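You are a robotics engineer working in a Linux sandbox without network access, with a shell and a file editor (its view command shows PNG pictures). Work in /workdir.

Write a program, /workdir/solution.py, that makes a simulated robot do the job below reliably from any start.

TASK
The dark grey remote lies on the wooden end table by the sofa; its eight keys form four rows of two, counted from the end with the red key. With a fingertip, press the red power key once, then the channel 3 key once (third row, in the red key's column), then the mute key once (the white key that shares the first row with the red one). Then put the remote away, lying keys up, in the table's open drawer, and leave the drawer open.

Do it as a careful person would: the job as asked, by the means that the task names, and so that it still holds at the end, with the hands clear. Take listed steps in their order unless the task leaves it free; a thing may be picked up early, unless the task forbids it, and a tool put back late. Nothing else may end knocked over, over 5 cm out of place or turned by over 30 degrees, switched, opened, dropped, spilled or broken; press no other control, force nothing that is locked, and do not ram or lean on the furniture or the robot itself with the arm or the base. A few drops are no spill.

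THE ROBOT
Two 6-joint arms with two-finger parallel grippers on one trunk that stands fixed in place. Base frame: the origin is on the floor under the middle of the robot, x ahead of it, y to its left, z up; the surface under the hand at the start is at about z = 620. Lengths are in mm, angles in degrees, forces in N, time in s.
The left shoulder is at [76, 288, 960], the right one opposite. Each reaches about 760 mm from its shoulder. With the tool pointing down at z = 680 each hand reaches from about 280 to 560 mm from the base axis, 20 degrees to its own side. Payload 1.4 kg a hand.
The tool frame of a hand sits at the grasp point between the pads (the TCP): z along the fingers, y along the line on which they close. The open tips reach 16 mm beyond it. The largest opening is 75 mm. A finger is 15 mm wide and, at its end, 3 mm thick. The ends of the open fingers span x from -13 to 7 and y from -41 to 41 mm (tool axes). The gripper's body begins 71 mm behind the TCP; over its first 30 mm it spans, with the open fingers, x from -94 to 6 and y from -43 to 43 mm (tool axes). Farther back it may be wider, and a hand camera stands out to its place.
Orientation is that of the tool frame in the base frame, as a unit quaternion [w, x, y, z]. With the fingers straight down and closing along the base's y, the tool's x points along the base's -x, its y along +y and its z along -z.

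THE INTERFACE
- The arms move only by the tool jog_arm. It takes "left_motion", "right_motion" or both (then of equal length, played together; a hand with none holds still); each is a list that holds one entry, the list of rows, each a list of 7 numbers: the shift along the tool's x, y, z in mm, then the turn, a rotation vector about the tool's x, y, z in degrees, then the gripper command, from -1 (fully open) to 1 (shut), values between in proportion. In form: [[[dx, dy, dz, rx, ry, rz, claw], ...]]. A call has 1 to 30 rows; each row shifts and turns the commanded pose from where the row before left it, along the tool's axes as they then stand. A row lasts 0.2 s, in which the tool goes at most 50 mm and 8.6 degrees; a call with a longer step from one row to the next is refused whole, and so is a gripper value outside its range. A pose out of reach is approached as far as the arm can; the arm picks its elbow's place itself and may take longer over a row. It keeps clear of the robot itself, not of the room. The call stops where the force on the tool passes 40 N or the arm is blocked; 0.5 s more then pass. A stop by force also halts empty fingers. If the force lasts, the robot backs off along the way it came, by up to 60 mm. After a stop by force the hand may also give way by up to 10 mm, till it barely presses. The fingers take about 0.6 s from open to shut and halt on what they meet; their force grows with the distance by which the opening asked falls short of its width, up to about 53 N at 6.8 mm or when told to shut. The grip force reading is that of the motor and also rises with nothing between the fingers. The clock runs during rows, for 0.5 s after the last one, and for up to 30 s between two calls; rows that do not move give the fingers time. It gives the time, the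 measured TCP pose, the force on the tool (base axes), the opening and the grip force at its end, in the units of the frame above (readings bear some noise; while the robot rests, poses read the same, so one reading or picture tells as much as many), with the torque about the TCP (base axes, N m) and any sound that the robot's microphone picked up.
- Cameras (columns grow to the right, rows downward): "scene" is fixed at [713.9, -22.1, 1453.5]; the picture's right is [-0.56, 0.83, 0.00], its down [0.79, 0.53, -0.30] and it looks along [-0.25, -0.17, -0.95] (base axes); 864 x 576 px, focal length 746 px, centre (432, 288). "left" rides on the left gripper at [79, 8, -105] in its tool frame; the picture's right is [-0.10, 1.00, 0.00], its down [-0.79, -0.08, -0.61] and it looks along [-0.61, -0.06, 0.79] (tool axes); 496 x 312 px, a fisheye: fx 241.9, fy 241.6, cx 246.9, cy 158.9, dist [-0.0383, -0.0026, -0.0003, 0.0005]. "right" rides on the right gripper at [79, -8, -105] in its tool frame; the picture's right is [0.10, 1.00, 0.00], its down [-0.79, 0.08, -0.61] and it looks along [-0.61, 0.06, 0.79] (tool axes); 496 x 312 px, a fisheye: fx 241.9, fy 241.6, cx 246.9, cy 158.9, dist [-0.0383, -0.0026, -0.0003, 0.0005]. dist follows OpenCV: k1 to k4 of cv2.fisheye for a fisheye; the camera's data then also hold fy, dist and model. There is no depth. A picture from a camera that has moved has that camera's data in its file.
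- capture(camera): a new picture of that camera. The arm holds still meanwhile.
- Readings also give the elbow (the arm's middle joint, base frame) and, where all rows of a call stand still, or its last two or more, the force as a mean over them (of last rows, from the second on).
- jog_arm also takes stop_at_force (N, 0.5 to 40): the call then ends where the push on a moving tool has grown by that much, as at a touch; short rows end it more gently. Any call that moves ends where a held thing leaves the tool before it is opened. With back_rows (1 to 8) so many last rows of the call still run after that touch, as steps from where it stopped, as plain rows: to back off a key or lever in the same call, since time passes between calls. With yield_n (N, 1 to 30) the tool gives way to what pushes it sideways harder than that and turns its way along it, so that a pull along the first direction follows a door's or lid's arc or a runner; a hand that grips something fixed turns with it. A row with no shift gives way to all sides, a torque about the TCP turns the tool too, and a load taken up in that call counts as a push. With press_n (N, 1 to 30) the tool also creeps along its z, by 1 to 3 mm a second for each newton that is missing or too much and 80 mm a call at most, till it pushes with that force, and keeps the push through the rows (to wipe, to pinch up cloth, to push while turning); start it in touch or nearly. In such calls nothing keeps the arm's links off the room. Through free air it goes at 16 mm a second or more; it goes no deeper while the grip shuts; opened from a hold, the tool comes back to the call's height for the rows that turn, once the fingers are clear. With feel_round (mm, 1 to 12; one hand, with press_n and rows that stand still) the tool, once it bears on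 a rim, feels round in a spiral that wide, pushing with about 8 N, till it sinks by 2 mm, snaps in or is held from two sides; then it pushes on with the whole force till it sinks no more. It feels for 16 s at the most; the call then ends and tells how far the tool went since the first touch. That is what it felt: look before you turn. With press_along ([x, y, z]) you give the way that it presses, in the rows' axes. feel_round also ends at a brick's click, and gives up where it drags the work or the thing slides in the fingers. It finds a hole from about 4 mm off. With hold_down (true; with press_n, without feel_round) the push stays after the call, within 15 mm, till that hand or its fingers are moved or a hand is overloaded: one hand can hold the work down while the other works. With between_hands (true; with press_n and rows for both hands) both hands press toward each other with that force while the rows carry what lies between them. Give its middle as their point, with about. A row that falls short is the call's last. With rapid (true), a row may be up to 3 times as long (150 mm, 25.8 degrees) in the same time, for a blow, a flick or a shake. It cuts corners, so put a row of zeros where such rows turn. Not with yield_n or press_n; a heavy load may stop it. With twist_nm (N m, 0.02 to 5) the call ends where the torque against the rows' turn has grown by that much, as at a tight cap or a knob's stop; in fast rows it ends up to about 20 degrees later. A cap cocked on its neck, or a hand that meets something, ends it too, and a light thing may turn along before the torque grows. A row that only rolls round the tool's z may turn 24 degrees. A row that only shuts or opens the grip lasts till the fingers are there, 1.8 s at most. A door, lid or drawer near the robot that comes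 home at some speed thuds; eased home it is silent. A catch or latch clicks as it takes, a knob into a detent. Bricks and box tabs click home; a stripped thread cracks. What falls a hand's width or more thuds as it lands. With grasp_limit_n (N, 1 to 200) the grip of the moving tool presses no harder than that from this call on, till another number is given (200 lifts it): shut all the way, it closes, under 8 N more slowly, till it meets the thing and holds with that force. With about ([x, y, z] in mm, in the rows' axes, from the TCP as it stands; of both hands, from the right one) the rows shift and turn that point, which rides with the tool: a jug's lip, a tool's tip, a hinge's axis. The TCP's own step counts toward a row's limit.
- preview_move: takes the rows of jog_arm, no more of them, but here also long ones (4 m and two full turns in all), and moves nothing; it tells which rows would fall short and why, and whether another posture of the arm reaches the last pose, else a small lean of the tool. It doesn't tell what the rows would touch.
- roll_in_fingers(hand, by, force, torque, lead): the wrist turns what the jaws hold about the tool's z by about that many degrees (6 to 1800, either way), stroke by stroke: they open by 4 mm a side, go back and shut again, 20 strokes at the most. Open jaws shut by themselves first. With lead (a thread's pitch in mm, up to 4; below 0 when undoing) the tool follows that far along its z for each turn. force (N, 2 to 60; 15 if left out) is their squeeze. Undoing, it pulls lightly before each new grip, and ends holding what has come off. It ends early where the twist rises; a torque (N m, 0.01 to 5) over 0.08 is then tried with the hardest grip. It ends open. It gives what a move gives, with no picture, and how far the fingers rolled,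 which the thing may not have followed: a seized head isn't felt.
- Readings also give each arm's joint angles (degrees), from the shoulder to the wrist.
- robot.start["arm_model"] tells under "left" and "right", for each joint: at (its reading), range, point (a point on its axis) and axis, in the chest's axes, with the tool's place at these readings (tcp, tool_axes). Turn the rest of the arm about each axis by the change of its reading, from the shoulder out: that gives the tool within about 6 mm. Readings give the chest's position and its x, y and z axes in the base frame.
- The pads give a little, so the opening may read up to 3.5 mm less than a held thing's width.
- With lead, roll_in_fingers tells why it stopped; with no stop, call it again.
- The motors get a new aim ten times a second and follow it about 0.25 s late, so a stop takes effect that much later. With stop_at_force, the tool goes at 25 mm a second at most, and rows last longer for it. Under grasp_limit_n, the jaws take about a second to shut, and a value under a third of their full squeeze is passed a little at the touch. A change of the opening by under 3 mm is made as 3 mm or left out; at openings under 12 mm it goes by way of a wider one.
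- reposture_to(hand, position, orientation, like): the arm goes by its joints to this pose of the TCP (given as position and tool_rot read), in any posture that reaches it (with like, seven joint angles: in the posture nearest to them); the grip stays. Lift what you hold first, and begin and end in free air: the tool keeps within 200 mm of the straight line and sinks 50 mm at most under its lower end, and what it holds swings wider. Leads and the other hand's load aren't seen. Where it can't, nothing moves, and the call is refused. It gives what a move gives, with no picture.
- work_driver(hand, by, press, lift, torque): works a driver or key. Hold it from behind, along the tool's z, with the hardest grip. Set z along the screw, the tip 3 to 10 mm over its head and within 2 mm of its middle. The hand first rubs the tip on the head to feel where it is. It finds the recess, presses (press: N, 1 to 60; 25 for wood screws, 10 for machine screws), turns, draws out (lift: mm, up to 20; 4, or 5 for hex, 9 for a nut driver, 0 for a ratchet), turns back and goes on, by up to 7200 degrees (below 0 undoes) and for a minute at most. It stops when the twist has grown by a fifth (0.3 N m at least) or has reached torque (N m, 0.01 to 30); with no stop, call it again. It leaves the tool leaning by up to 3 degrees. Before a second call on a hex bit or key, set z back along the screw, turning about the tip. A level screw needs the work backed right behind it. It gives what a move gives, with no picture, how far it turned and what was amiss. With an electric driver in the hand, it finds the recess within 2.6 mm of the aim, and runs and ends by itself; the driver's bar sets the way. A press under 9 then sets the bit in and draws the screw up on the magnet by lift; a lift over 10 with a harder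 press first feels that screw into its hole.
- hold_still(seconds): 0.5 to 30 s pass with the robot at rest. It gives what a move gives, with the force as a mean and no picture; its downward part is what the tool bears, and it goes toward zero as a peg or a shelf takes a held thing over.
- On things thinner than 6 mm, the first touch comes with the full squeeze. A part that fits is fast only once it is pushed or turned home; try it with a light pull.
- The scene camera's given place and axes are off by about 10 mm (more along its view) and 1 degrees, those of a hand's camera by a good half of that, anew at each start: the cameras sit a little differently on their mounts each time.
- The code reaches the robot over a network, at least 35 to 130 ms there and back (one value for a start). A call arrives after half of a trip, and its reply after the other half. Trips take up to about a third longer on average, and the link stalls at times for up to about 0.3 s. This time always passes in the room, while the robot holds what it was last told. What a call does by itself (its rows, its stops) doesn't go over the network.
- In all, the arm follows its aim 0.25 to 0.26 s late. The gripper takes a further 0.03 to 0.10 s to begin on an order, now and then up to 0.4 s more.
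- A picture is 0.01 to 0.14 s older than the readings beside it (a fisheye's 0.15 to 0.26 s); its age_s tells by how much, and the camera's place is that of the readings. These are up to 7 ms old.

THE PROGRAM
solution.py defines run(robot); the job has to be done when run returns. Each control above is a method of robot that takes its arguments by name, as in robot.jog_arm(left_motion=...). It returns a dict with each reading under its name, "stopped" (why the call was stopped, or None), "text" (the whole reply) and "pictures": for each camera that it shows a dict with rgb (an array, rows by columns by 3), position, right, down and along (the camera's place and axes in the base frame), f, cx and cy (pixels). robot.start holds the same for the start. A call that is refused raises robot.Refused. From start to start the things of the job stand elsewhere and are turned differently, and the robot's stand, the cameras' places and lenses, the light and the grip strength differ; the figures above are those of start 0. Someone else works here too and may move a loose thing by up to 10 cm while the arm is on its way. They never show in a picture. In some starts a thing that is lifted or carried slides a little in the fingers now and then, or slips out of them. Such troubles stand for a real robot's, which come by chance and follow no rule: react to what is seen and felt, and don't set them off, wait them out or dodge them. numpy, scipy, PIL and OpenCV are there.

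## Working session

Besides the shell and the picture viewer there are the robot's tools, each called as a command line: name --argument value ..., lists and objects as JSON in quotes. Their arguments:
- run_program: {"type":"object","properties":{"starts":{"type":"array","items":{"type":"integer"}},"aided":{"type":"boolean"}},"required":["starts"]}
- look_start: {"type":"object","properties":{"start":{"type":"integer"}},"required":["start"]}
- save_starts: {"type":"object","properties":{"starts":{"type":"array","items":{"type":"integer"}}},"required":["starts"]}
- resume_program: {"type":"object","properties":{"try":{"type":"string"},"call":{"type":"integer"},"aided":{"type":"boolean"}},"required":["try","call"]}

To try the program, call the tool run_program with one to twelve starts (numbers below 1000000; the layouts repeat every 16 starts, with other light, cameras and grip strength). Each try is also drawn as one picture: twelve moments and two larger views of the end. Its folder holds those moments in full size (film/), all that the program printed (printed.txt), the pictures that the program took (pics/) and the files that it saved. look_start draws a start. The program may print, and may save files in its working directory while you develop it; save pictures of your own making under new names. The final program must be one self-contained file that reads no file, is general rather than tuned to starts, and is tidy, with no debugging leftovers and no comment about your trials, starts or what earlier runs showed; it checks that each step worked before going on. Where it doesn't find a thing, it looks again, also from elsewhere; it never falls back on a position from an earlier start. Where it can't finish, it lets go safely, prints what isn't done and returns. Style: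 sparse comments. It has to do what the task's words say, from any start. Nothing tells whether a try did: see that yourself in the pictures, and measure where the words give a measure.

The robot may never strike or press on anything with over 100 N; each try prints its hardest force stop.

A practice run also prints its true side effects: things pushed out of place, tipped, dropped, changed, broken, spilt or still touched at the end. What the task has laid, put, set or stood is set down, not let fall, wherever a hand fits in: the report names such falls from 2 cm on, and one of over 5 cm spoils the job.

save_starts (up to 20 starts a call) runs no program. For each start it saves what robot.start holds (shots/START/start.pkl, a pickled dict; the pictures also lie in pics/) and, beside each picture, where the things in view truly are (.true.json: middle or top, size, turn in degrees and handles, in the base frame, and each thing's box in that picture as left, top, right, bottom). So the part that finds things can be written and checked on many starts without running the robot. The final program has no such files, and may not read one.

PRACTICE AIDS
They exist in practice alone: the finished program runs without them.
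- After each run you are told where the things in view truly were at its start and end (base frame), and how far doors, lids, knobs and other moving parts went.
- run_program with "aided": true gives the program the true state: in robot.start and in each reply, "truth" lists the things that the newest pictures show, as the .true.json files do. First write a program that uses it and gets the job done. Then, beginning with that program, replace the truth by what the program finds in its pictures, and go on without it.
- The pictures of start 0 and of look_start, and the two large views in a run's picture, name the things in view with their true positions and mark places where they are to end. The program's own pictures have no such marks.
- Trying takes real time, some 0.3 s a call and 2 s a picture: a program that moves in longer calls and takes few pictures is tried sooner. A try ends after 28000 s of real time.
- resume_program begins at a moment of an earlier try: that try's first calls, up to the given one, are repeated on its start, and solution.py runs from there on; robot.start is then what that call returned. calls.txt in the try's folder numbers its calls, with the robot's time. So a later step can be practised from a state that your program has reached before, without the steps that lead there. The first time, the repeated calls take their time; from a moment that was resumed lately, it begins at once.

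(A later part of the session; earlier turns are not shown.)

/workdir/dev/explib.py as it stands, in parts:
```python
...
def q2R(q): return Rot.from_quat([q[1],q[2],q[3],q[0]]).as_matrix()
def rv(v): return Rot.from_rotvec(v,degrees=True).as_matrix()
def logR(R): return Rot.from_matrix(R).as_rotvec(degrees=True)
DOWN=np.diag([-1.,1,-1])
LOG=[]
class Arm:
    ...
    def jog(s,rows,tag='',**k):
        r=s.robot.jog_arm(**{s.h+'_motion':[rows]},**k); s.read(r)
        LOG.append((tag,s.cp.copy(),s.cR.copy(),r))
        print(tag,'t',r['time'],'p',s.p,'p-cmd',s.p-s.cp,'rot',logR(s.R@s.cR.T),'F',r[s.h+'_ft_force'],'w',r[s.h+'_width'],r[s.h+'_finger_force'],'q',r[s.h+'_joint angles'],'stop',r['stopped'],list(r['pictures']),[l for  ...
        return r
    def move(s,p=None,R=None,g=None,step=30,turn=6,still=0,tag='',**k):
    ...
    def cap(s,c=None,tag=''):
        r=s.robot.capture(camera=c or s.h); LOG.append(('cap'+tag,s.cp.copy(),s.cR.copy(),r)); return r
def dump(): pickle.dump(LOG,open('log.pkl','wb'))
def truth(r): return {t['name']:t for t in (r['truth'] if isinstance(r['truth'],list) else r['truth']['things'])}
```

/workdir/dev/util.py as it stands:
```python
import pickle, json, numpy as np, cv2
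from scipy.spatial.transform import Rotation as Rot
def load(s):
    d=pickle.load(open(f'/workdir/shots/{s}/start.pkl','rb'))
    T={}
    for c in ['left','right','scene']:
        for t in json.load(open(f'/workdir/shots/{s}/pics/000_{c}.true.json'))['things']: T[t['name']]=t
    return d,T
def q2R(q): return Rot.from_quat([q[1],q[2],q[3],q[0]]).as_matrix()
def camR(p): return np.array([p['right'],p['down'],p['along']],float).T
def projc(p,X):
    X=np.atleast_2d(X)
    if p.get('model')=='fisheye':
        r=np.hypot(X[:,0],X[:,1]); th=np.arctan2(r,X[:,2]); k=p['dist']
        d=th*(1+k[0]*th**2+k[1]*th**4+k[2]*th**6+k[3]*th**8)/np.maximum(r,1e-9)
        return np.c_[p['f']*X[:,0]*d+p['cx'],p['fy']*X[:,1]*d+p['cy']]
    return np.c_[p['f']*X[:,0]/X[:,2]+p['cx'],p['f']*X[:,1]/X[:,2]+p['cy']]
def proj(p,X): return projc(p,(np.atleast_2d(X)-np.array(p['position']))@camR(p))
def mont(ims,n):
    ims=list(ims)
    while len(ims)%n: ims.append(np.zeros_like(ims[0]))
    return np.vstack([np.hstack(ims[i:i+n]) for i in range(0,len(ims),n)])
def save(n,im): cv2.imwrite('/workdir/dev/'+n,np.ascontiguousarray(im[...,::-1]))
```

View /workdir/runs/003_start1/film.png

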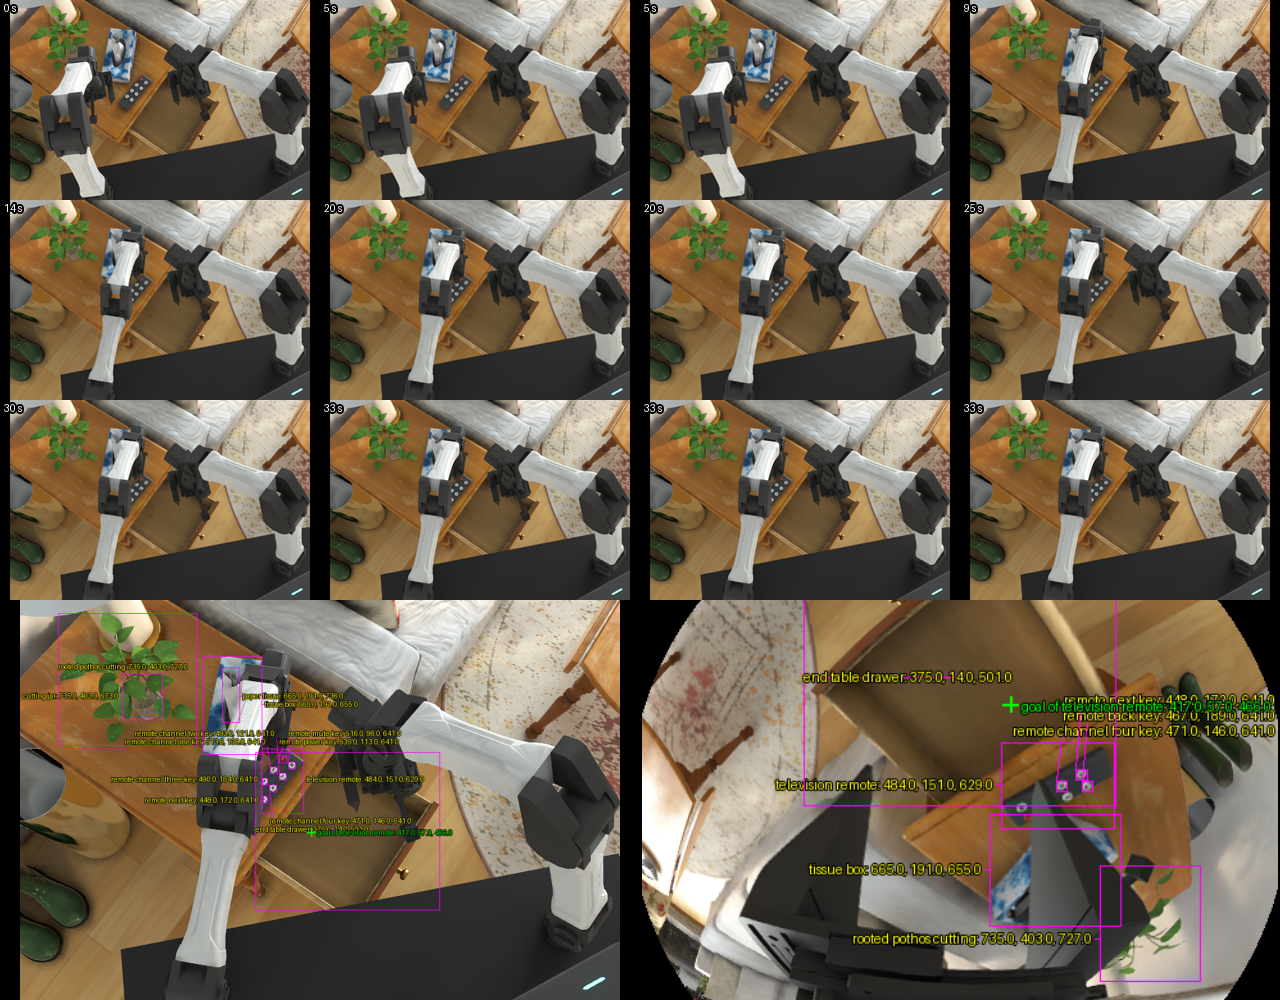

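```bash
cd /workdir; sed -n 7p runs/003_start1/printed.txt | cut -c150-; cat > dev/kin.py <<'EOF'
def rx(a): return rv([a,0,0])
def ry(a): return rv([0,a,0])
def rz(a): return rv([0,0,a])
BASE={'left':np.array([60.,300,960]),'right':np.array([60.,-300,960])}
L0,L1,L2,L3,BEND=20.,264.,252.2,73.7,13.77
TCPW=np.array([43.,0,166.7])
def fk(h,q):
    R0=rz(q[0]); s=BASE[h]+R0@[L0,0,0]; e=s+R0@ry(q[1])@[0,0,L1]; w=e+R0@ry(q[1]+q[2]-BEND)@[0,0,L2]
    R4=R0@ry(q[1]+q[2]+q[3]); W=w+R4@[0,0,L3]; R=R4@rx(q[4])@rz(q[5])
    return W+R@TCPW,R
def ik(h,p,R):
    W=p-R@TCPW-BASE[h]; yaw=np.degrees(np.arctan2(W[1],W[0])); M=rz(-yaw)@R
    pitch=np.degrees(np.arctan2(M[0,2],M[2,2]))%360; side=-np.degrees(np.arcsin(M[1,2]))
    N=(ry(pitch)@rx(side)).T@M; roll=np.degrees(np.arctan2(N[1,0],N[0,0]))
    r=np.hypot(W[0],W[1])-L0-L3*np.sin(np.radians(pitch)); z=W[2]-L3*np.cos(np.radians(pitch))
    d=np.hypot(r,z); c=(d*d-L1*L1-L2*L2)/(2*L1*L2)
    if abs(c)>1: return None
    e=np.arccos(c); sh=np.degrees(np.arctan2(r,z)-np.arctan2(L2*np.sin(e),L1+L2*c)); el=np.degrees(e)+BEND
    return np.array([yaw,sh,el,pitch-sh-el,side,roll])
def myq(h,q):
    s=-1 if h=='left' else 1
    return np.array([s*q[0],q[1],q[3],q[4],s*(q[5]-90),s*q[6]])
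EOF
cd dev; cat explib.py kin.py > lib.py; python3 -c "
from lib import *
from util import *
for s in range(0,16,3):
    d,T=load(s)
    for h in ['left','right']:
        q=myq(h,d[h+'_joint angles']); p,R=fk(h,q)
        print(p-d[h+'_position'],logR(R@q2R(d[h+'_tool_rot']).T), ik(h,np.array(d[h+'_position']),q2R(d[h+'_tool_rot']))-q)
L=pickle.load(open('../runs/003_start1/log.pkl','rb'))
for t,cp,cR,r in L[8:20]:
    if 'left_position' in r:
        q=myq('left',r['left_joint angles']); p,R=fk('left',q); print(p-r['left_position'],logR(R@q2R(r['left_tool_rot']).T))
print([k for k in L[0][3]], L[0][3]['text'])
ims=[cv2.resize(r['pictures']['left']['rgb'],None,fx=1.1,fy=1.1) for t,cp,cR,r in L if 'left' in r['pictures']]
save('h.jpg',mont(ims[:6],3))
"
```

```text
.2] stop None [] ["left hand out of reach, approached as far as the arm can: row 8 (row 8: the arm can't take that pose from this posture; short by 23.0 mm and 2.0 degrees)", "left joints allow a turn about the tool's z of: [120.0, -120.0]"]
[ 0.8 -0.1  0.1] [0. 0. 0.] [-0.1 -0.2  0.3 -0.1  0.  -0. ]
[0.8 0.2 0.1] [0.1 0.  0. ] [ 0.  -0.2  0.4 -0.2  0.1  0. ]
[ 0.6  0.1 -0.1] [ 0.  -0.1  0. ] [-0.  -0.1  0.1  0.   0.1 -0. ]
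[ 1.2 -0.  -0.1] [-0.  -0.  -0.1] [ 0.  -0.2  0.3 -0.1 -0.  -0.1]
[1.  0.1 0.2] [0. 0. 0.] [-0.1 -0.2  0.3 -0.2  0.  -0.1]
[ 1.1 -0.   0.1] [-0.1 -0.1  0. ] [-0.  -0.2  0.3 -0.1 -0.1 -0. ]
[ 1.   0.2 -0.1] [0.  0.  0.1] [-0.  -0.3  0.3 -0.   0.   0.1]
[ 0.9 -0.2  0.4] [ 0.  0. -0.] [ 0.1 -0.1  0.2 -0.1  0.   0.1]
[ 1.2  0.1 -0.5] [-0.1 -0.1 -0. ] [ 0.  -0.2  0.2  0.1 -0.1 -0. ]
[ 1.2 -0.2 -0.5] [-0.  0. -0.] [ 0.2 -0.2  0.2 -0.   0.   0.1]
[ 0.5  0.3 -0.2] [-0.   0.1  0.1] [ 0.  -0.2  0.2 -0.1  0.   0.1]
[ 1.1 -0.3  0.1] [ 0.1 -0.1 -0. ] [ 0.2 -0.   0.   0.   0.   0.1]
[ 0.9 -0.2 -0.1] [ 0.  -0.1  0.1]
[ 1.   0.  -0.4] [-0.  0.  0.]
[ 1.   0.  -0.4] [-0.  0.  0.]
[ 0.6 -0.8 -0.4] [-0.   0.  -0.1]
[ 0.7 -0.  -0.2] [-0.   0.   0.1]
[ 0.7  0.1 -0. ] [-0.1  0.   0. ]
[ 0.9  0.1 -0.2] [-0.1 -0.1  0. ]
[ 0.9  0.1 -0.1] [-0.1 -0.1  0. ]
['stopped', 'text', 'time', 'left_position', 'left_tool_rot', 'left_ft_force', 'left_mean force', 'left_moment', 'left_width', 'left_finger_force', 'left_joint angles', 'left_elbow', 'right_position', 'right_tool_rot', 'right_ft_force', 'right_mean force', 'right_moment', 'right_width', 'right_finger_force', 'right_joint angles', 'right_elbow', "left joints allow a turn about the tool's z of", 'chest position', 'chest axes', 'truth', 'pictures'] time: 0.8
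left_position: [390.5, 275.2, 829.1]
left_tool_rot: [0.003, 0.0, 1.0, 0.004]
left_ft_force: [0.2, -0.4, 0.6]
left_mean force: [0.14, 0.3, -0.01]
left_moment: [0.01, 0.03, 0.02]
left_width: 75.0
left_finger_force: 0.0
left_joint angles: [4.0, 29.9, 0.0, 102.0, 47.8, 90.4, 4.0]
left_elbow: [210.9, 289.0, 1189.1]
right_position: [328.1, -46.3, 885.8]
right_tool_rot: [-0.004, -0.002, 1.0, 0.0]
right_ft_force: [-0.3, -0.8, 0.3]
right_mean force: [-0.13, 0.11, -0.03]
right_moment: [-0.01, 0.02, -0.01]
right_width: 75.0
right_finger_force: 0.1
right_joint angles: [39.0, 31.7, 0.0, 85.6, 63.1, 89.7, 38.7]
right_elbow: [183.0, -199.8, 1185.0]
left joints allow a turn about the tool's z of: [120.0, -120.0]
chest position: [0.0, 0.2, 960.0]
chest axes: [[1.0, 0.0, 0.0], [0.0, 1.0, 0.0], [0.0, 0.0, 1.0]]
```

View /workdir/dev/h.jpg

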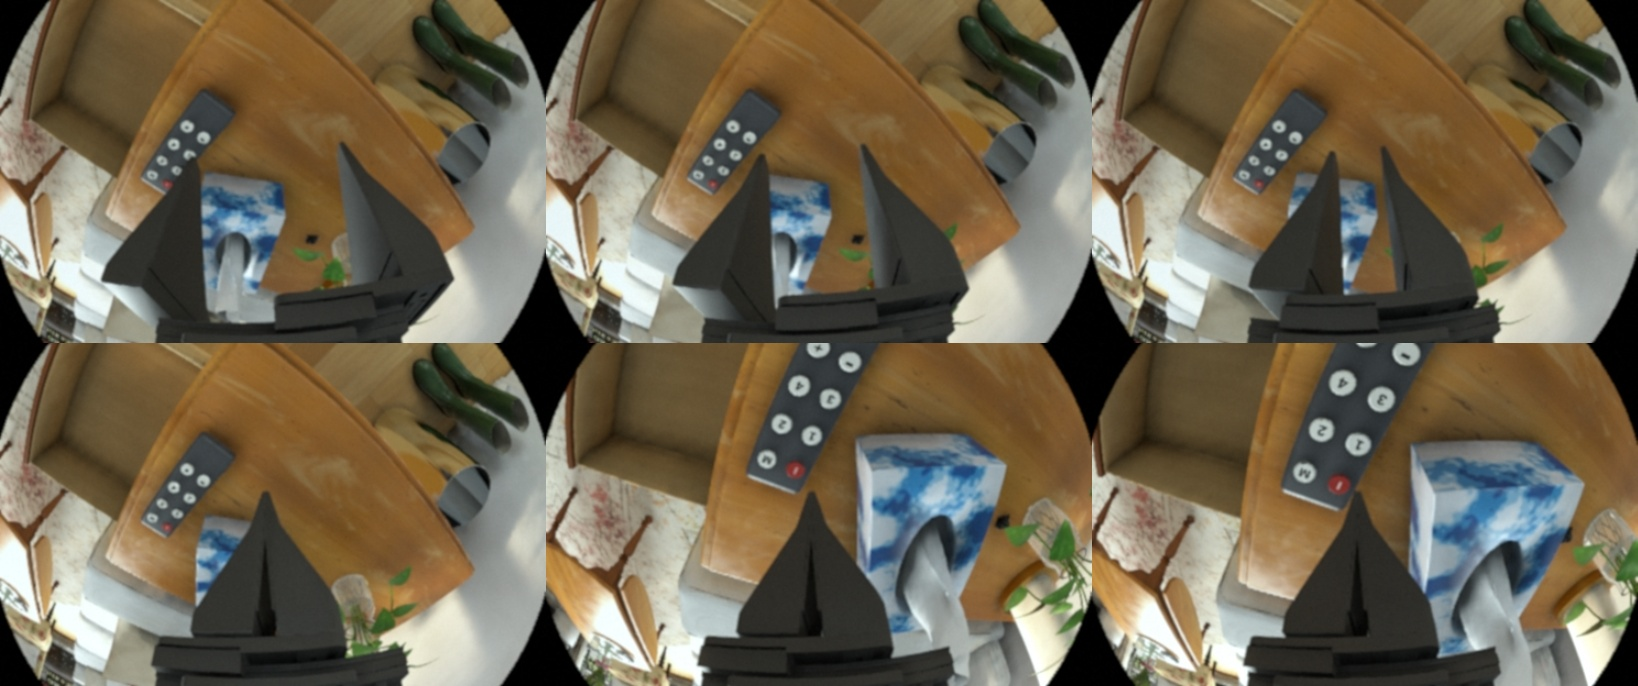

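```bash
cd /workdir/dev; python3 -c "
from lib import *
from util import *
L=pickle.load(open('../runs/003_start1/log.pkl','rb'))
P=[r['pictures']['left'] for t,cp,cR,r in L if 'left' in r['pictures']]
def z(im,x0,y0,x1,y1,k):
    o=cv2.resize(im[y0:y1,x0:x1],None,fx=k,fy=k,interpolation=cv2.INTER_CUBIC)
    o=(255*(o/255.)**0.6).astype(np.uint8)
    for x in range((x0+19)//20*20,x1,20):
        cv2.line(o,(int((x-x0+.5)*k),0),(int((x-x0+.5)*k),8),(255,0,0)); cv2.putText(o,str(x),(int((x-x0)*k)-10,22),0,.4,(255,0,0))
    for y in range((y0+19)//20*20,y1,20):
        cv2.line(o,(0,int((y-y0+.5)*k)),(8,int((y-y0+.5)*k)),(255,0,0)); cv2.putText(o,str(y),(10,int((y-y0)*k)+6),0,.4,(255,0,0))
    return o
a=z(P[0]['rgb'],80,115,430,300,3); b=z(P[2]['rgb'],80,115,430,300,3)
c=z(P[3]['rgb'],160,115,330,300,3); d=z(P[5]['rgb'],160,0,330,185,3)
save('h.jpg',np.vstack([np.hstack([a,c]),np.hstack([b,d])]))
# key layout
A={}
for s in range(16):
    dd,T=load(s); r=T['television remote']
    for n,t in T.items():
        if 'key' in n: A.setdefault(n,[]).append(rz(-r['yaw'])@(np.array(t['centre'])-r['centre']))
for n,v in A.items(): print(n,np.mean(v,0),np.std(v,0))
"
```

```text
remote power key [-12.9  62.   12. ] [0.3 0.5 0. ]
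remote channel three key [-13.   -5.8  12. ] [0.3 0.3 0. ]
remote mute key [12.9 62.  12. ] [0.4 0.3 0. ]
remote channel two key [13.  28.1 12. ] [0.3 0.3 0. ]
remote channel one key [-12.8  28.1  12. ] [0.3 0.4 0. ]
remote channel four key [13. -6. 12.] [0.3 0.4 0. ]
remote next key [ 13.  -39.9  12. ] [0.4 0.3 0. ]
remote back key [-12.9 -40.1  12. ] [0.5 0.4 0. ]
```

View /workdir/dev/h.jpg

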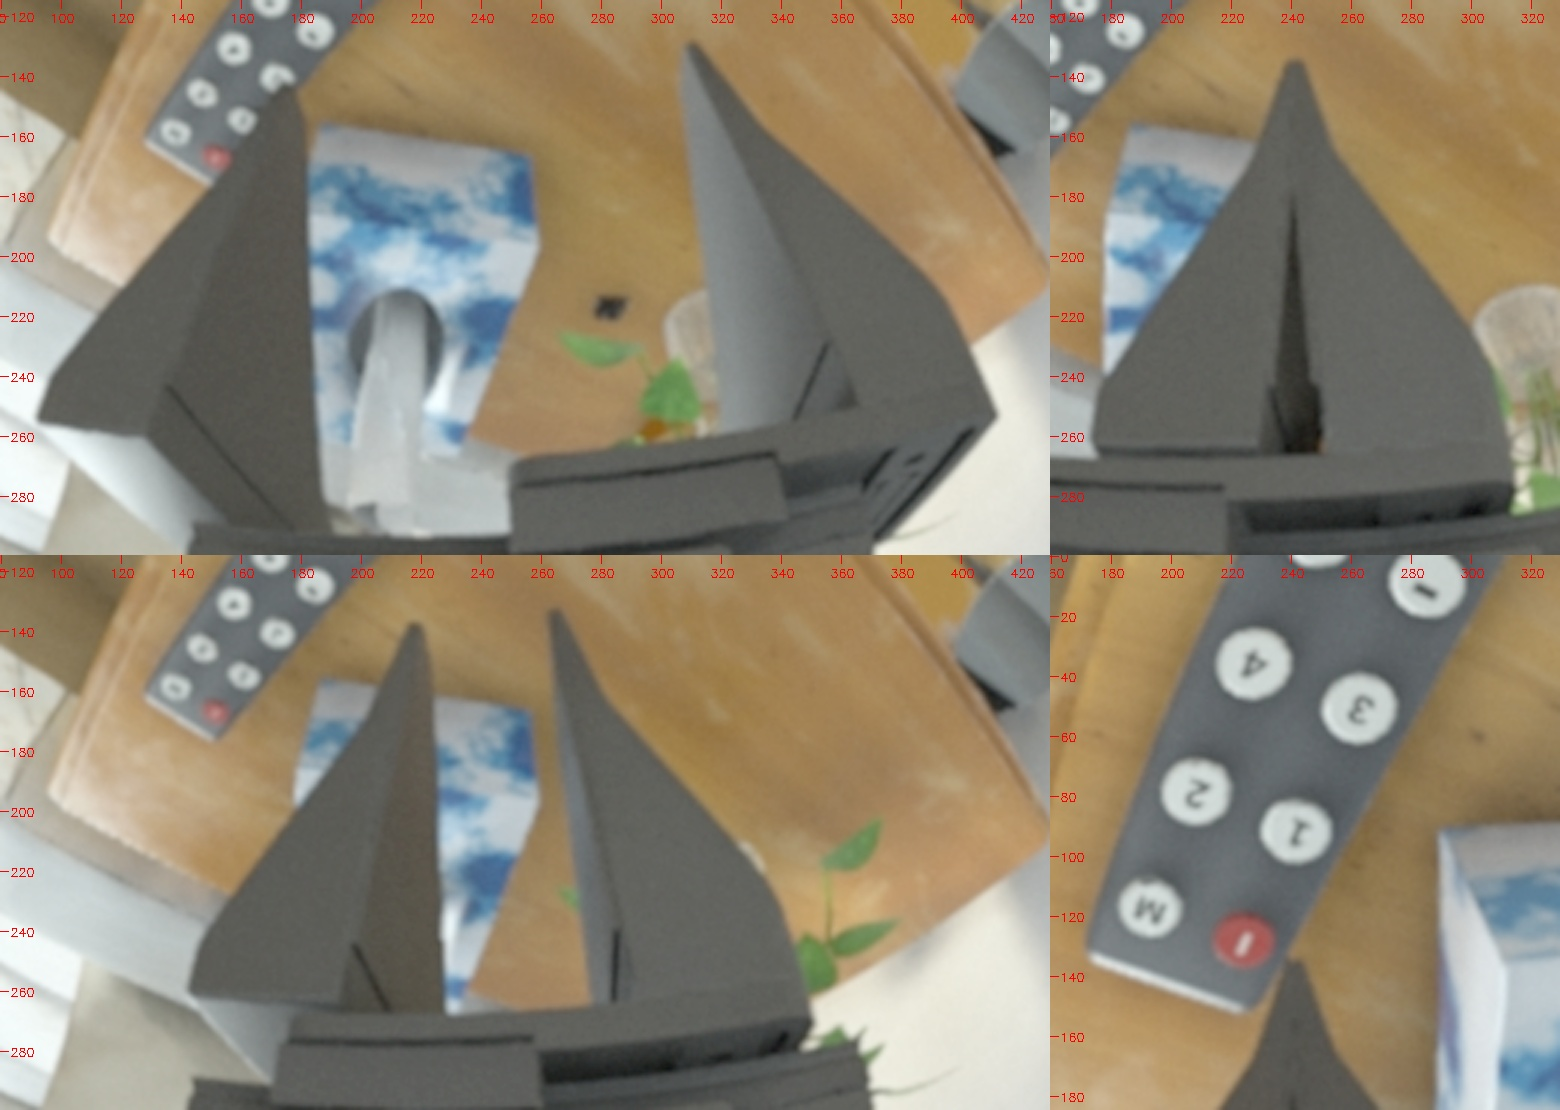

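```bash
cd /workdir/dev; cat > fing.py <<'EOF'
from lib import *
from util import *
from scipy.optimize import least_squares
from scipy.ndimage import map_coordinates
L=pickle.load(open('../runs/003_start1/log.pkl','rb'))
P=[r['pictures']['left'] for t,cp,cR,r in L if 'left' in r['pictures']]
def mount(h):
    s=1 if h=='left' else -1
    al=np.array([-.609,-.06*s,.791]); al/=np.linalg.norm(al); r=np.array([-.098*s,.995,0]); r-=al*(r@al); r/=np.linalg.norm(r)
    return np.array([79.3,7.7*s,-104.7]),np.array([r,np.cross(al,r),al]).T
def pj(p,h,x,X):
    c,R=mount(h); return projc(p,(X-c-x[:3])@(rv(x[3:])@R))
if __name__=='__main__':
    obs={-1:{'tip':[(173.8,143.2),(217.5,137.2),(239.8,134.5)],'knee':[(161,169.5),(203.5,167.8),(227.8,166.2)],'s1':[(96.8,240.5),(145.8,243.5),(176.5,243.5)],'s2':[(92.5,254.8),(142.2,260.2),(173.8,261)]},
    1:{'tip':[(310.2,128.2),(264.5,132.8),(242.5,134.5)],'knee':[(332.8,157.2),(281.2,161.2),(254.5,164.5)],'s1':[(393.8,211.8),(336.8,226.2),(305.2,229.5)],'s2':[(411.8,252.8),(350.2,267.8),(313.8,276)]}}
    for s in obs:
        for n,u in obs[s].items():
            f=lambda X:(pj(P[0],'left',np.zeros(6),np.array([X+[0,s*w/2,0] for w in (75,22.9,0)]))-u).ravel()
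            r=least_squares(f,np.zeros(3)); print(s,n,r.x,r.fun)
EOF
python3 fing.py
```

```text
-1 tip [11.1 -3.1  4.9] [-0.4 -1.3  0.8  0.2 -0.5  1.1]
-1 knee [  1.4 -10.6  -7.9] [-0.5  1.   1.7 -0.5 -1.2 -0.5]
-1 s1 [ 10.  -24.5 -61.2] [-0.5 -1.6  1.7  0.1 -1.1  1.3]
-1 s2 [  9.1 -24.7 -68. ] [-0.5 -1.5  1.8 -0.  -1.2  1.3]
1 tip [10.  -1.3  7.8] [ 0.3  0.9 -0.7 -0.4  0.4 -0.4]
1 knee [  8.8   4.7 -17.3] [ 0.5  0.3 -1.3  0.6  0.9 -0.8]
1 s1 [  7.9  21.7 -55.2] [ 0.9  2.7 -1.  -1.5  0.4 -1. ]
1 s2 [  8.4  21.9 -74.3] [ 0.8  0.1 -1.5  1.2  0.9 -1.3]
```

```bash
cd /workdir; cat > dev/e2.py <<'EOF'
def jrows(a,q1,n=None):
    q0=ik(a.h,a.cp,a.cR); n=2
    while True:
        P=[fk(a.h,q0+(q1-q0)*t) for t in np.linspace(0,1,n+1)]
        rows=[[*map(float,A[1].T@(B[0]-A[0])),*map(float,logR(A[1].T@B[1])),a.g] for A,B in zip(P,P[1:])]
        if max(np.linalg.norm(r[:3]) for r in rows)<40 and max(np.linalg.norm(r[3:6]) for r in rows)<7.5: break
        n+=1
    a.cp,a.cR=P[-1]
    return rows
def jmove(a,q1,tag):
    rows=jrows(a,q1)
    for i in range(0,len(rows),30): a.jog(rows[i:i+30],tag)
def run(robot):
    T=truth(robot.start)
    A={h:Arm(robot,h) for h in ('left','right')}
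    for w in (75,50,25,0,75):
        g=1-w/37.5
        r=robot.jog_arm(left_motion=[[[0]*6+[g]]*3],right_motion=[[[0]*6+[g]]*3]); LOG.append(('grip',None,None,r))
        if w!=75:
            for h in A: A[h].cap(tag='fing')
    for h,a in A.items():
        jmove(a,np.array([85 if h=='left' else -85,-10,115,72,0,0.]),'park')
    a.cap('scene','park')
    c=np.array(T['television remote']['centre'])+[0,0,13]
    h=min(A,key=lambda h:np.linalg.norm((c-BASE[h])[:2])); a=A[h]
    az=np.degrees(np.arctan2(*(c-BASE[h])[1::-1]))
    for tilt in range(5,40,2):
        R=rz(az)@ry(-tilt)@DOWN; q=ik(h,c+[0,0,45],R)
        if q is not None and q[2]>55: break
    print(h,tilt)
    jmove(a,ik(h,c-R[:,2]*110+[0,0,130],R),'high')
    a.move(c-R[:,2]*110,R,tag='look'); a.cap(tag='look')
    a.move(c-R[:,2]*60+[0,0,10],R,g=1,still=2,tag='look2'); a.cap(tag='look')
    for d in ([1,0,0],[0,1,0],[0,0,1]):
        for sg in (1,1,1,-1,-1,-1):
            a.move(a.cp+3*sg*np.array(d),tag=f'step{d}{sg}')
            if sg==1 or d[2]: pass
        a.cap(tag='look')
    a.cap('scene','arm')
    dump()
EOF
sed -i "s/if not l.startswith(('left_','right_','time','chest'))/if not l.startswith(('left_','right_','time','chest','left joints','right joints'))/" dev/explib.py
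cat dev/explib.py dev/kin.py > dev/lib.py; cat dev/lib.py dev/e2.py > solution.py
```

```text
(no output)
```

run_program --starts '[9,15,8]' --aided true

```text
start 9: the program ran to its end; ended at 38 s after 41 calls; force stops 0; side effects: none; picture: runs/004_start9/film.png
truly, at the start (base frame, mm): remote power key middle [284.0, 282.0, 641.0], slid to -0.0 (shut 0.0, open 2.0); remote channel three key middle [350.0, 299.0, 641.0], slid to -0.0 (shut 0.0, open 2.0); remote mute key middle [278.0, 307.0, 641.0], slid to -0.0 (shut 0.0, open 2.0); television remote middle [341.0, 310.0, 629.0], turned 105.0 degrees; inside of the end table drawer top [505.0, 85.0, 466.0], turned 0.0 degrees; remote channel two key middle [311.0, 315.0, 641.0], slid to -0.0 (shut 0.0, open 2.0); remote channel one key middle [317.0, 290.0, 641.0], slid to -0.0 (shut 0.0, open 2.0); remote channel four key middle [344.0, 324.0, 641.0], slid to -0.0 (shut 0.0, open 2.0); remote next key middle [376.0, 333.0, 641.0], slid to -0.0 (shut 0.0, open 2.0); remote back key middle [383.0, 307.0, 641.0], slid to -0.0 (shut 0.0, open 2.0); rooted pothos cutting middle [485.0, 554.0, 727.0], turned -90.0 degrees; paper tissue middle [585.0, 355.0, 736.0], turned 27.0 degrees; cutting jar middle [485.0, 555.0, 673.0], turned -90.0 degrees; jet brooch middle [520.0, 484.0, 628.0], turned -60.0 degrees; tissue box middle [585.0, 355.0, 655.0], turned 27.0 degrees
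truly, at the end (base frame, mm): remote power key middle [284.0, 282.0, 641.0], slid to -0.0 (shut 0.0, open 2.0); remote channel three key middle [350.0, 299.0, 641.0], slid to -0.0 (shut 0.0, open 2.0); remote mute key middle [278.0, 307.0, 641.0], slid to -0.0 (shut 0.0, open 2.0); television remote middle [341.0, 310.0, 629.0], turned 105.0 degrees; inside of the end table drawer top [505.0, 85.0, 466.0], turned 0.0 degrees; remote channel four key middle [344.0, 324.0, 641.0], slid to -0.0 (shut 0.0, open 2.0); remote channel two key middle [311.0, 315.0, 641.0], slid to -0.0 (shut 0.0, open 2.0); remote channel one key middle [317.0, 290.0, 641.0], slid to -0.0 (shut 0.0, open 2.0); remote next key middle [376.0, 333.0, 641.0], slid to -0.0 (shut 0.0, open 2.0); remote back key middle [383.0, 307.0, 641.0], slid to -0.0 (shut 0.0, open 2.0); paper tissue middle [585.0, 355.0, 736.0], turned 27.0 degrees; tissue box middle [585.0, 355.0, 655.0], turned 27.0 degrees; jet brooch middle [520.0, 484.0, 628.0], turned -60.0 degrees; cutting jar middle [485.0, 555.0, 673.0], turned -90.0 degrees; rooted pothos cutting middle [485.0, 554.0, 727.0], turned -90.0 degrees; end table drawer middle [505.0, 25.0, 501.0], slid to 310.0 (shut 0.0, open 315.0)
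truly, parts that move: remote power key slides from 0 (shut) to 2 (open) mm: -0 at the start, -0 to -0 on the way, -0 at the end; remote channel three key slides from 0 (shut) to 2 (open) mm: -0 at the start, -0 to -0 on the way, -0 at the end; remote mute key slides from 0 (shut) to 2 (open) mm: -0 at the start, -0 to -0 on the way, -0 at the end; remote channel two key slides from 0 (shut) to 2 (open) mm: -0 at the start, -0 to -0 on the way, -0 at the end; remote channel one key slides from 0 (shut) to 2 (open) mm: -0 at the start, -0 to -0 on the way, -0 at the end; remote channel four key slides from 0 (shut) to 2 (open) mm: -0 at the start, -0 to -0 on the way, -0 at the end; remote next key slides from 0 (shut) to 2 (open) mm: -0 at the start, -0 to -0 on the way, -0 at the end; remote back key slides from 0 (shut) to 2 (open) mm: -0 at the start, -0 to -0 on the way, -0 at the end
 0]-1 t 26.8 p [338.8 309.6 711.7] p-cmd [ 0.  -0.2 -0.1] rot [ 0.1  0.1 -0.1] F [0.7, -0.2, -0.7] w 0.0 39.2 q [-1.9, 36.2, 0.0, 127.5, 11.4, 90.1, 0.0] stop None [] []
step[1, 0, 0]-1 t 27.6 p [333.6 309.9 710.2] p-cmd [-2.2  0.1 -1.6] rot [ 0.1  0.6 -0.1] F [1.8, -0.4, -1.4] w 0.0 39.6 q [-2.0, 36.2, 0.0, 128.3, 11.1, 90.1, 0.0] stop None [] []
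step[0, 1, 0]1 t 28.5 p [333.3 310.9 709.9] p-cmd [-2.5 -1.9 -1.9] rot [ 0.1  0.6 -0.1] F [0.9, -1.3, -0.1] w 0.0 39.1 q [-2.2, 36.2, 0.0, 128.3, 11.1, 90.1, -0.3] stop None [] []
step[0, 1, 0]1 t 29.4 p [333.3 314.6 710. ] p-cmd [-2.5 -1.2 -1.8] rot [ 0.1  0.6 -0.1] F [0.5, -1.1, -0.5] w 0.0 38.9 q [-2.9, 36.2, 0.0, 128.3, 11.1, 90.1, -0.8] stop None [] []
step[0, 1, 0]1 t 30.2 p [333.2 318.2 710.2] p-cmd [-2.6 -0.6 -1.6] rot [0.1 0.6 0. ] F [-0.2, -1.0, -0.6] w 0.0 39.2 q [-3.5, 36.2, 0.0, 128.3, 11.1, 90.1, -1.4] stop None [] []
step[0, 1, 0]-1 t 31.0 p [333.2 316.4 710.2] p-cmd [-2.6  0.6 -1.6] rot [ 0.1  0.6 -0.1] F [0.3, 1.3, -0.8] w 0.0 39.3 q [-3.2, 36.2, 0.0, 128.3, 11.1, 90.1, -1.2] stop None [] []
step[0, 1, 0]-1 t 31.8 p [333.4 313.2 710.2] p-cmd [-2.4  0.4 -1.6] rot [ 0.   0.6 -0.1] F [-0.5, 1.2, -1.1] w 0.0 39.1 q [-2.6, 36.2, 0.0, 128.3, 11.1, 90.1, -0.8] stop None [] []
step[0, 1, 0]-1 t 32.6 p [333.6 310.7 710.2] p-cmd [-2.2  0.9 -1.6] rot [ 0.   0.6 -0.2] F [1.9, 0.9, -1.6] w 0.0 38.7 q [-2.1, 36.2, 0.0, 128.3, 11.1, 90.1, -0.3] stop None [] []
step[0, 0, 1]1 t 33.5 p [334.5 310.2 712.2] p-cmd [-1.3  0.4 -2.6] rot [ 0.   0.3 -0.2] F [1.4, 0.5, -1.8] w 0.0 39.9 q [-2.0, 35.7, 0.0, 128.3, 11.3, 90.1, -0.2] stop None [] []
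step[0, 0, 1]1 t 34.4 p [335.1 310.  715.5] p-cmd [-0.7  0.2 -2.3] rot [ 0.   0.3 -0.2] F [1.7, 0.4, -3.5] w 0.0 39.2 q [-2.0, 35.0, 0.0, 128.3, 11.9, 90.1, -0.2] stop None [] []
step[0, 0, 1]1 t 35.2 p [335.2 309.7 718.1] p-cmd [-0.6 -0.1 -2.7] rot [ 0.   0.2 -0.2] F [1.2, 0.2, -3.7] w 0.0 38.7 q [-2.0, 34.5, 0.0, 128.3, 12.4, 90.1, -0.2] stop None [] []
step[0, 0, 1]-1 t 36.0 p [335.2 309.7 717.9] p-cmd [-0.6 -0.1  0.1] rot [ 0.   0.2 -0.2] F [0.1, 0.3, -0.6] w 0.0 39.2 q [-2.0, 34.5, 0.0, 128.3, 12.4, 90.1, -0.2] stop None [] []
step[0, 0, 1]-1 t 36.8 p [336.3 310.1 717.7] p-cmd [0.5 0.3 2.9] rot [ 0.1 -0.  -0.2] F [-0.4, 1.3, 1.4] w 0.0 39.0 q [-2.0, 34.5, 0.0, 128.3, 12.1, 90.1, -0.2] stop None [] []
step[0, 0, 1]-1 t 37.6 p [336.2 310.  715.1] p-cmd [0.4 0.2 3.3] rot [ 0.1 -0.  -0.2] F [-2.5, 0.5, 1.9] w 0.0 39.6 q [-2.0, 35.1, 0.0, 128.4, 11.5, 90.1, -0.2] stop None [] []

start 15: the program ran to its end; ended at 39 s after 41 calls; force stops 0; side effects: none; picture: runs/004_start15/film.png
truly, at the start (base frame, mm): remote power key middle [500.0, 237.0, 641.0], slid to -0.0 (shut 0.0, open 2.0); remote channel three key middle [433.0, 246.0, 641.0], slid to -0.0 (shut 0.0, open 2.0); remote mute key middle [497.0, 212.0, 641.0], slid to -0.0 (shut 0.0, open 2.0); television remote middle [437.0, 232.0, 629.0], turned -97.0 degrees; inside of the end table drawer top [555.0, 135.0, 466.0], turned 0.0 degrees; rooted pothos cutting middle [535.0, 604.0, 727.0], turned -90.0 degrees; remote next key middle [396.0, 224.0, 641.0], slid to -0.0 (shut 0.0, open 2.0); remote back key middle [399.0, 250.0, 641.0], slid to -0.0 (shut 0.0, open 2.0); remote channel four key middle [429.0, 220.0, 641.0], slid to -0.0 (shut 0.0, open 2.0); remote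 channel two key middle [463.0, 216.0, 641.0], slid to -0.0 (shut 0.0, open 2.0); cutting jar middle [535.0, 605.0, 673.0], turned -90.0 degrees; remote channel one key middle [466.0, 241.0, 641.0], slid to -0.0 (shut 0.0, open 2.0); paper tissue middle [635.0, 405.0, 736.0], turned 27.0 degrees; jet brooch middle [570.0, 535.0, 628.0], turned -60.0 degrees; tissue box middle [635.0, 405.0, 655.0], turned 27.0 degrees
truly, at the end (base frame, mm): remote power key middle [500.0, 237.0, 641.0], slid to -0.0 (shut 0.0, open 2.0); remote channel three key middle [433.0, 246.0, 641.0], slid to -0.0 (shut 0.0, open 2.0); remote mute key middle [497.0, 212.0, 641.0], slid to -0.0 (shut 0.0, open 2.0); television remote middle [437.0, 232.0, 629.0], turned -97.0 degrees; inside of the end table drawer top [555.0, 135.0, 466.0], turned 0.0 degrees; remote channel four key middle [429.0, 220.0, 641.0], slid to -0.0 (shut 0.0, open 2.0); remote channel one key middle [466.0, 241.0, 641.0], slid to -0.0 (shut 0.0, open 2.0); remote back key middle [399.0, 250.0, 641.0], slid to -0.0 (shut 0.0, open 2.0); remote channel two key middle [463.0, 216.0, 641.0], slid to -0.0 (shut 0.0, open 2.0); remote next key middle [396.0, 224.0, 641.0], slid to -0.0 (shut 0.0, open 2.0); paper tissue middle [635.0, 405.0, 736.0], turned 27.0 degrees; tissue box middle [635.0, 405.0, 655.0], turned 27.0 degrees; end table drawer middle [555.0, 75.0, 501.0], slid to 310.0 (shut 0.0, open 315.0); jet brooch middle [570.0, 535.0, 628.0], turned -60.0 degrees; cutting jar middle [535.0, 605.0, 673.0], turned -90.0 degrees; rooted pothos cutting middle [535.0, 604.0, 727.0], turned -90.0 degrees
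truly, parts that move: remote power key slides from 0 (shut) to 2 (open) mm: -0 at the start, -0 to -0 on the way, -0 at the end; remote channel three key slides from 0 (shut) to 2 (open) mm: -0 at the start, -0 to -0 on the way, -0 at the end; remote mute key slides from 0 (shut) to 2 (open) mm: -0 at the start, -0 to -0 on the way, -0 at the end; remote next key slides from 0 (shut) to 2 (open) mm: -0 at the start, -0 to -0 on the way, -0 at the end; remote back key slides from 0 (shut) to 2 (open) mm: -0 at the start, -0 to -0 on the way, -0 at the end; remote channel four key slides from 0 (shut) to 2 (open) mm: -0 at the start, -0 to -0 on the way, -0 at the end; remote channel two key slides from 0 (shut) to 2 (open) mm: -0 at the start, -0 to -0 on the way, -0 at the end; remote channel one key slides from 0 (shut) to 2 (open) mm: -0 at the start, -0 to -0 on the way, -0 at the end
e [] []
step[1, 0, 0]-1 t 27.6 p [435.  231.1 711. ] p-cmd [ 0.1 -1.8 -0.8] rot [-0.2  0.1  0.1] F [4.3, -1.0, -1.3] w 0.0 46.4 q [10.3, 50.0, 0.0, 97.7, 27.2, 89.8, 0.2] stop None [] []
step[1, 0, 0]-1 t 28.4 p [429.6 232.8 708.4] p-cmd [-2.3 -0.1 -3.4] rot [-0.1  0.5  0.2] F [4.2, -1.9, -2.2] w 0.0 46.2 q [10.2, 50.0, 0.0, 98.7, 26.7, 89.8, 0.2] stop None [] []
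step[0, 1, 0]1 t 29.4 p [429.3 234.1 708.1] p-cmd [-2.6 -1.8 -3.7] rot [-0.1  0.6  0.1] F [3.9, -0.5, -1.1] w 0.0 46.5 q [10.0, 50.0, 0.0, 98.8, 26.7, 89.8, -0.1] stop None [] []
step[0, 1, 0]1 t 30.2 p [428.4 237.8 707.1] p-cmd [-3.5 -1.1 -4.7] rot [-0.1  0.7  0.2] F [2.6, -1.1, -2.6] w 0.0 46.1 q [9.5, 50.0, 0.0, 99.1, 26.6, 89.8, -0.5] stop None [] []
step[0, 1, 0]1 t 31.0 p [428.3 240.6 707.2] p-cmd [-3.6 -1.3 -4.6] rot [0.  0.7 0.2] F [3.4, -1.7, -2.5] w 0.0 46.1 q [9.2, 50.0, 0.0, 99.2, 26.6, 89.8, -0.9] stop None [] []
step[0, 1, 0]-1 t 31.8 p [428.  239.8 707.3] p-cmd [-3.9  0.9 -4.5] rot [0.  0.7 0.1] F [3.6, -0.5, -2.9] w 0.0 46.5 q [9.3, 50.0, 0.0, 99.2, 26.6, 89.8, -0.8] stop None [] []
step[0, 1, 0]-1 t 32.6 p [428.4 238.  707.7] p-cmd [-3.5  2.1 -4.1] rot [-0.1  0.7 -0. ] F [3.2, -0.5, -1.9] w 0.0 46.4 q [9.5, 49.9, 0.0, 99.2, 26.6, 89.8, -0.7] stop None [] []
step[0, 1, 0]-1 t 33.5 p [427.7 235.2 707.3] p-cmd [-4.2  2.3 -4.5] rot [-0.1  0.7 -0. ] F [-1.5, 1.2, 0.3] w 0.0 45.5 q [10.0, 50.0, 0.0, 99.2, 26.6, 89.8, -0.3] stop None [] []
step[0, 0, 1]1 t 34.4 p [427.8 235.3 708.5] p-cmd [-4.1  2.4 -6.3] rot [-0.1  0.7 -0. ] F [4.1, 0.0, -3.8] w 0.0 45.9 q [9.9, 49.8, 0.0, 99.2, 26.8, 89.8, -0.3] stop None [] []
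step[0, 0, 1]1 t 35.2 p [428.4 235.1 711.9] p-cmd [-3.5  2.2 -5.9] rot [-0.1  0.5 -0. ] F [1.1, -0.5, -2.8] w 0.0 46.3 q [9.9, 49.3, 0.0, 99.1, 27.1, 89.8, -0.3] stop None [] []
step[0, 0, 1]1 t 36.0 p [428.7 234.9 715.2] p-cmd [-3.2  2.  -5.6] rot [-0.1  0.5 -0. ] F [2.7, 0.5, -2.2] w 0.0 46.2 q [10.0, 48.8, 0.0, 99.1, 27.6, 89.8, -0.3] stop None [] []
step[0, 0, 1]-1 t 36.9 p [428.7 234.8 715. ] p-cmd [-3.2  1.9 -2.8] rot [-0.1  0.5 -0.1] F [-0.3, 0.8, -2.1] w 0.0 46.0 q [10.0, 48.8, 0.0, 99.1, 27.5, 89.8, -0.3] stop None [] []
step[0, 0, 1]-1 t 37.7 p [429.7 234.5 714.5] p-cmd [-2.2  1.6 -0.3] rot [-0.1  0.3 -0.1] F [-0.8, 0.6, 0.3] w 0.0 46.0 q [10.0, 48.9, 0.0, 99.1, 27.3, 89.8, -0.3] stop None [] []
step[0, 0, 1]-1 t 38.5 p [431.9 234.5 714.1] p-cmd [0.  1.6 2.3] rot [-0.3 -0.3 -0. ] F [0.3, 0.9, -0.9] w 0.0 46.3 q [10.0, 48.9, 0.0, 99.1, 26.7, 89.8, -0.3] stop None [] []

start 8: the program ran to its end; ended at 39 s after 41 calls; force stops 0; side effects: none; picture: runs/004_start8/film.png
truly, at the start (base frame, mm): remote power key middle [616.0, -76.0, 641.0], slid to -0.0 (shut 0.0, open 2.0); remote channel three key middle [563.0, -118.0, 641.0], slid to -0.0 (shut 0.0, open 2.0); remote mute key middle [632.0, -96.0, 641.0], slid to -0.0 (shut 0.0, open 2.0); television remote middle [576.0, -124.0, 629.0], turned -52.0 degrees; inside of the end table drawer top [410.0, -134.0, 466.0], turned -135.0 degrees; paper tissue middle [544.0, -382.0, 736.0], turned -108.0 degrees; remote back key middle [536.0, -139.0, 641.0], slid to -0.0 (shut 0.0, open 2.0); remote next key middle [552.0, -159.0, 641.0], slid to -0.0 (shut 0.0, open 2.0); tissue box middle [544.0, -382.0, 655.0], turned -108.0 degrees; remote channel four key middle [579.0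, -138.0, 641.0], slid to -0.0 (shut 0.0, open 2.0); remote channel one key middle [590.0, -97.0, 641.0], slid to -0.0 (shut 0.0, open 2.0); remote channel two key middle [606.0, -117.0, 641.0], slid to -0.0 (shut 0.0, open 2.0); end table drawer middle [368.0, -92.0, 501.0], slid to 310.0 (shut 0.0, open 315.0)
truly, at the end (base frame, mm): remote power key middle [616.0, -76.0, 641.0], slid to -0.0 (shut 0.0, open 2.0); remote channel three key middle [563.0, -118.0, 641.0], slid to -0.0 (shut 0.0, open 2.0); television remote middle [576.0, -124.0, 629.0], turned -52.0 degrees; inside of the end table drawer top [410.0, -134.0, 466.0], turned -135.0 degrees; remote back key middle [536.0, -139.0, 641.0], slid to -0.0 (shut 0.0, open 2.0); remote channel four key middle [579.0, -138.0, 641.0], slid to -0.0 (shut 0.0, open 2.0); remote next key middle [552.0, -159.0, 641.0], slid to -0.0 (shut 0.0, open 2.0); remote channel one key middle [590.0, -97.0, 641.0], slid to -0.0 (shut 0.0, open 2.0); remote channel two key middle [606.0, -117.0, 641.0], slid to -0.0 (shut 0.0, open 2.0); paper tissue middle [544.0, -382.0, 736.0], turned -108.0 degrees; tissue box middle [544.0, -382.0, 655.0], turned -108.0 degrees; end table drawer middle [368.0, -92.0, 501.0], slid to 310.0 (shut 0.0, open 315.0); jet brooch middle [682.0, -428.0, 628.0], turned 165.0 degrees; cutting jar middle [757.0, -453.0, 673.0], turned 135.0 degrees; rooted pothos cutting middle [756.0, -452.0, 727.0], turned 135.0 degrees
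truly, parts that move: remote power key slides from 0 (shut) to 2 (open) mm: -0 at the start, -0 to -0 on the way, -0 at the end; remote channel three key slides from 0 (shut) to 2 (open) mm: -0 at the start, -0 to -0 on the way, -0 at the end; remote mute key slides from 0 (shut) to 2 (open) mm: -0 at the start, -0 to -0 on the way, -0 at the end; remote back key slides from 0 (shut) to 2 (open) mm: -0 at the start, -0 to -0 on the way, -0 at the end; remote next key slides from 0 (shut) to 2 (open) mm: -0 at the start, -0 to -0 on the way, -0 at the end; remote channel four key slides from 0 (shut) to 2 (open) mm: -0 at the start, -0 to -0 on the way, -0 at the end; remote channel one key slides from 0 (shut) to 2 (open) mm: -0 at the start, -0 to -0 on the way, -0 at the end; remote channel two key slides from 0 (shut) to 2 (open) mm: -0 at the start, -0 to -0 on the way, -0 at the end
 557.8 -131.1  704.4] p-cmd [-0.8 -0.2 -3.6] rot [-0.   0.3 -0.1] F [10.2, 4.7, -4.1] w 0.0 41.0 q [18.7, 66.0, 0.0, 66.8, 26.4, 89.9, 0.0] stop None [] []
step[1, 0, 0]-1 t 29.0 p [ 552.2 -131.9  699.2] p-cmd [-3.4 -1.  -8.8] rot [-0.3  1.  -0. ] F [5.2, 2.4, -3.1] w 0.0 41.3 q [18.8, 66.0, 0.0, 68.0, 25.9, 89.9, 0.0] stop None [] []
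step[0, 1, 0]1 t 29.8 p [ 551.9 -130.9  699.2] p-cmd [-3.7 -3.  -8.8] rot [-0.1  0.9  0.1] F [1.8, -0.2, -1.3] w 0.0 41.4 q [18.9, 66.0, 0.0, 68.0, 25.9, 89.9, 0.1] stop None [] []
step[0, 1, 0]1 t 30.6 p [ 551.  -128.3  699.3] p-cmd [-4.6 -3.4 -8.7] rot [-0.1  0.9  0. ] F [0.4, -0.5, -1.6] w 0.0 40.6 q [19.2, 66.0, 0.0, 68.0, 25.9, 89.9, 0.3] stop None [] []
step[0, 1, 0]1 t 31.4 p [ 552.3 -125.   701.2] p-cmd [-3.3 -3.1 -6.8] rot [-0.   0.7  0.2] F [-6.8, -2.0, 0.7] w 0.0 41.1 q [19.5, 66.0, 0.0, 67.6, 26.0, 90.0, 0.6] stop None [] []
step[0, 1, 0]-1 t 32.2 p [ 553.1 -125.6  701.5] p-cmd [-2.5 -0.7 -6.5] rot [0.1 0.6 0.1] F [5.4, 1.0, -2.0] w 0.0 41.0 q [19.4, 66.0, 0.0, 67.6, 25.9, 89.9, 0.6] stop None [] []
step[0, 1, 0]-1 t 32.9 p [ 552.1 -127.3  700.2] p-cmd [-3.5  0.6 -7.8] rot [ 0.   0.7 -0.1] F [4.8, 1.6, -2.2] w 0.0 41.4 q [19.3, 66.0, 0.0, 67.9, 25.8, 89.9, 0.5] stop None [] []
step[0, 1, 0]-1 t 33.7 p [ 552.2 -129.5  700.4] p-cmd [-3.4  1.4 -7.6] rot [-0.1  0.7 -0.1] F [10.0, 3.8, -3.7] w 0.0 40.9 q [19.0, 65.8, 0.0, 68.1, 25.7, 89.9, 0.3] stop None [] []
step[0, 0, 1]1 t 34.5 p [ 553.5 -129.4  703.3] p-cmd [-2.1  1.5 -7.7] rot [ 0.1  0.5 -0.1] F [5.4, 3.3, -3.2] w 0.0 41.1 q [19.0, 65.5, 0.0, 68.1, 25.8, 89.9, 0.3] stop None [] []
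step[0, 0, 1]1 t 35.4 p [ 553.8 -129.3  705.6] p-cmd [-1.8  1.6 -8.4] rot [ 0.1  0.5 -0.1] F [3.8, 2.3, -2.7] w 0.0 41.1 q [19.0, 65.2, 0.0, 68.1, 26.0, 89.9, 0.3] stop None [] []
step[0, 0, 1]1 t 36.2 p [ 554.9 -129.1  709.4] p-cmd [-0.7  1.8 -7.6] rot [ 0.1  0.1 -0.1] F [3.9, 1.8, -2.8] w 0.0 40.7 q [19.0, 64.7, 0.0, 68.2, 26.1, 89.9, 0.3] stop None [] []
step[0, 0, 1]-1 t 36.9 p [ 554.8 -129.2  709.1] p-cmd [-0.8  1.7 -4.9] rot [ 0.1  0.1 -0.1] F [4.4, 1.9, -0.6] w 0.0 41.0 q [19.0, 64.8, 0.0, 68.2, 26.1, 89.9, 0.3] stop None [] []
step[0, 0, 1]-1 t 37.7 p [ 554.6 -129.   708.6] p-cmd [-1.   1.9 -2.4] rot [ 0.1  0.1 -0.1] F [3.5, 2.0, -0.4] w 0.0 41.2 q [19.0, 64.8, 0.0, 68.3, 26.0, 89.9, 0.3] stop None [] []
step[0, 0, 1]-1 t 38.5 p [ 555.9 -128.8  708.8] p-cmd [0.3 2.1 0.8] rot [ 0.3 -0.1 -0.1] F [2.3, 1.7, 0.1] w 0.0 41.2 q [19.0, 64.8, 0.0, 68.3, 25.7, 89.9, 0.3] stop None [] []
```

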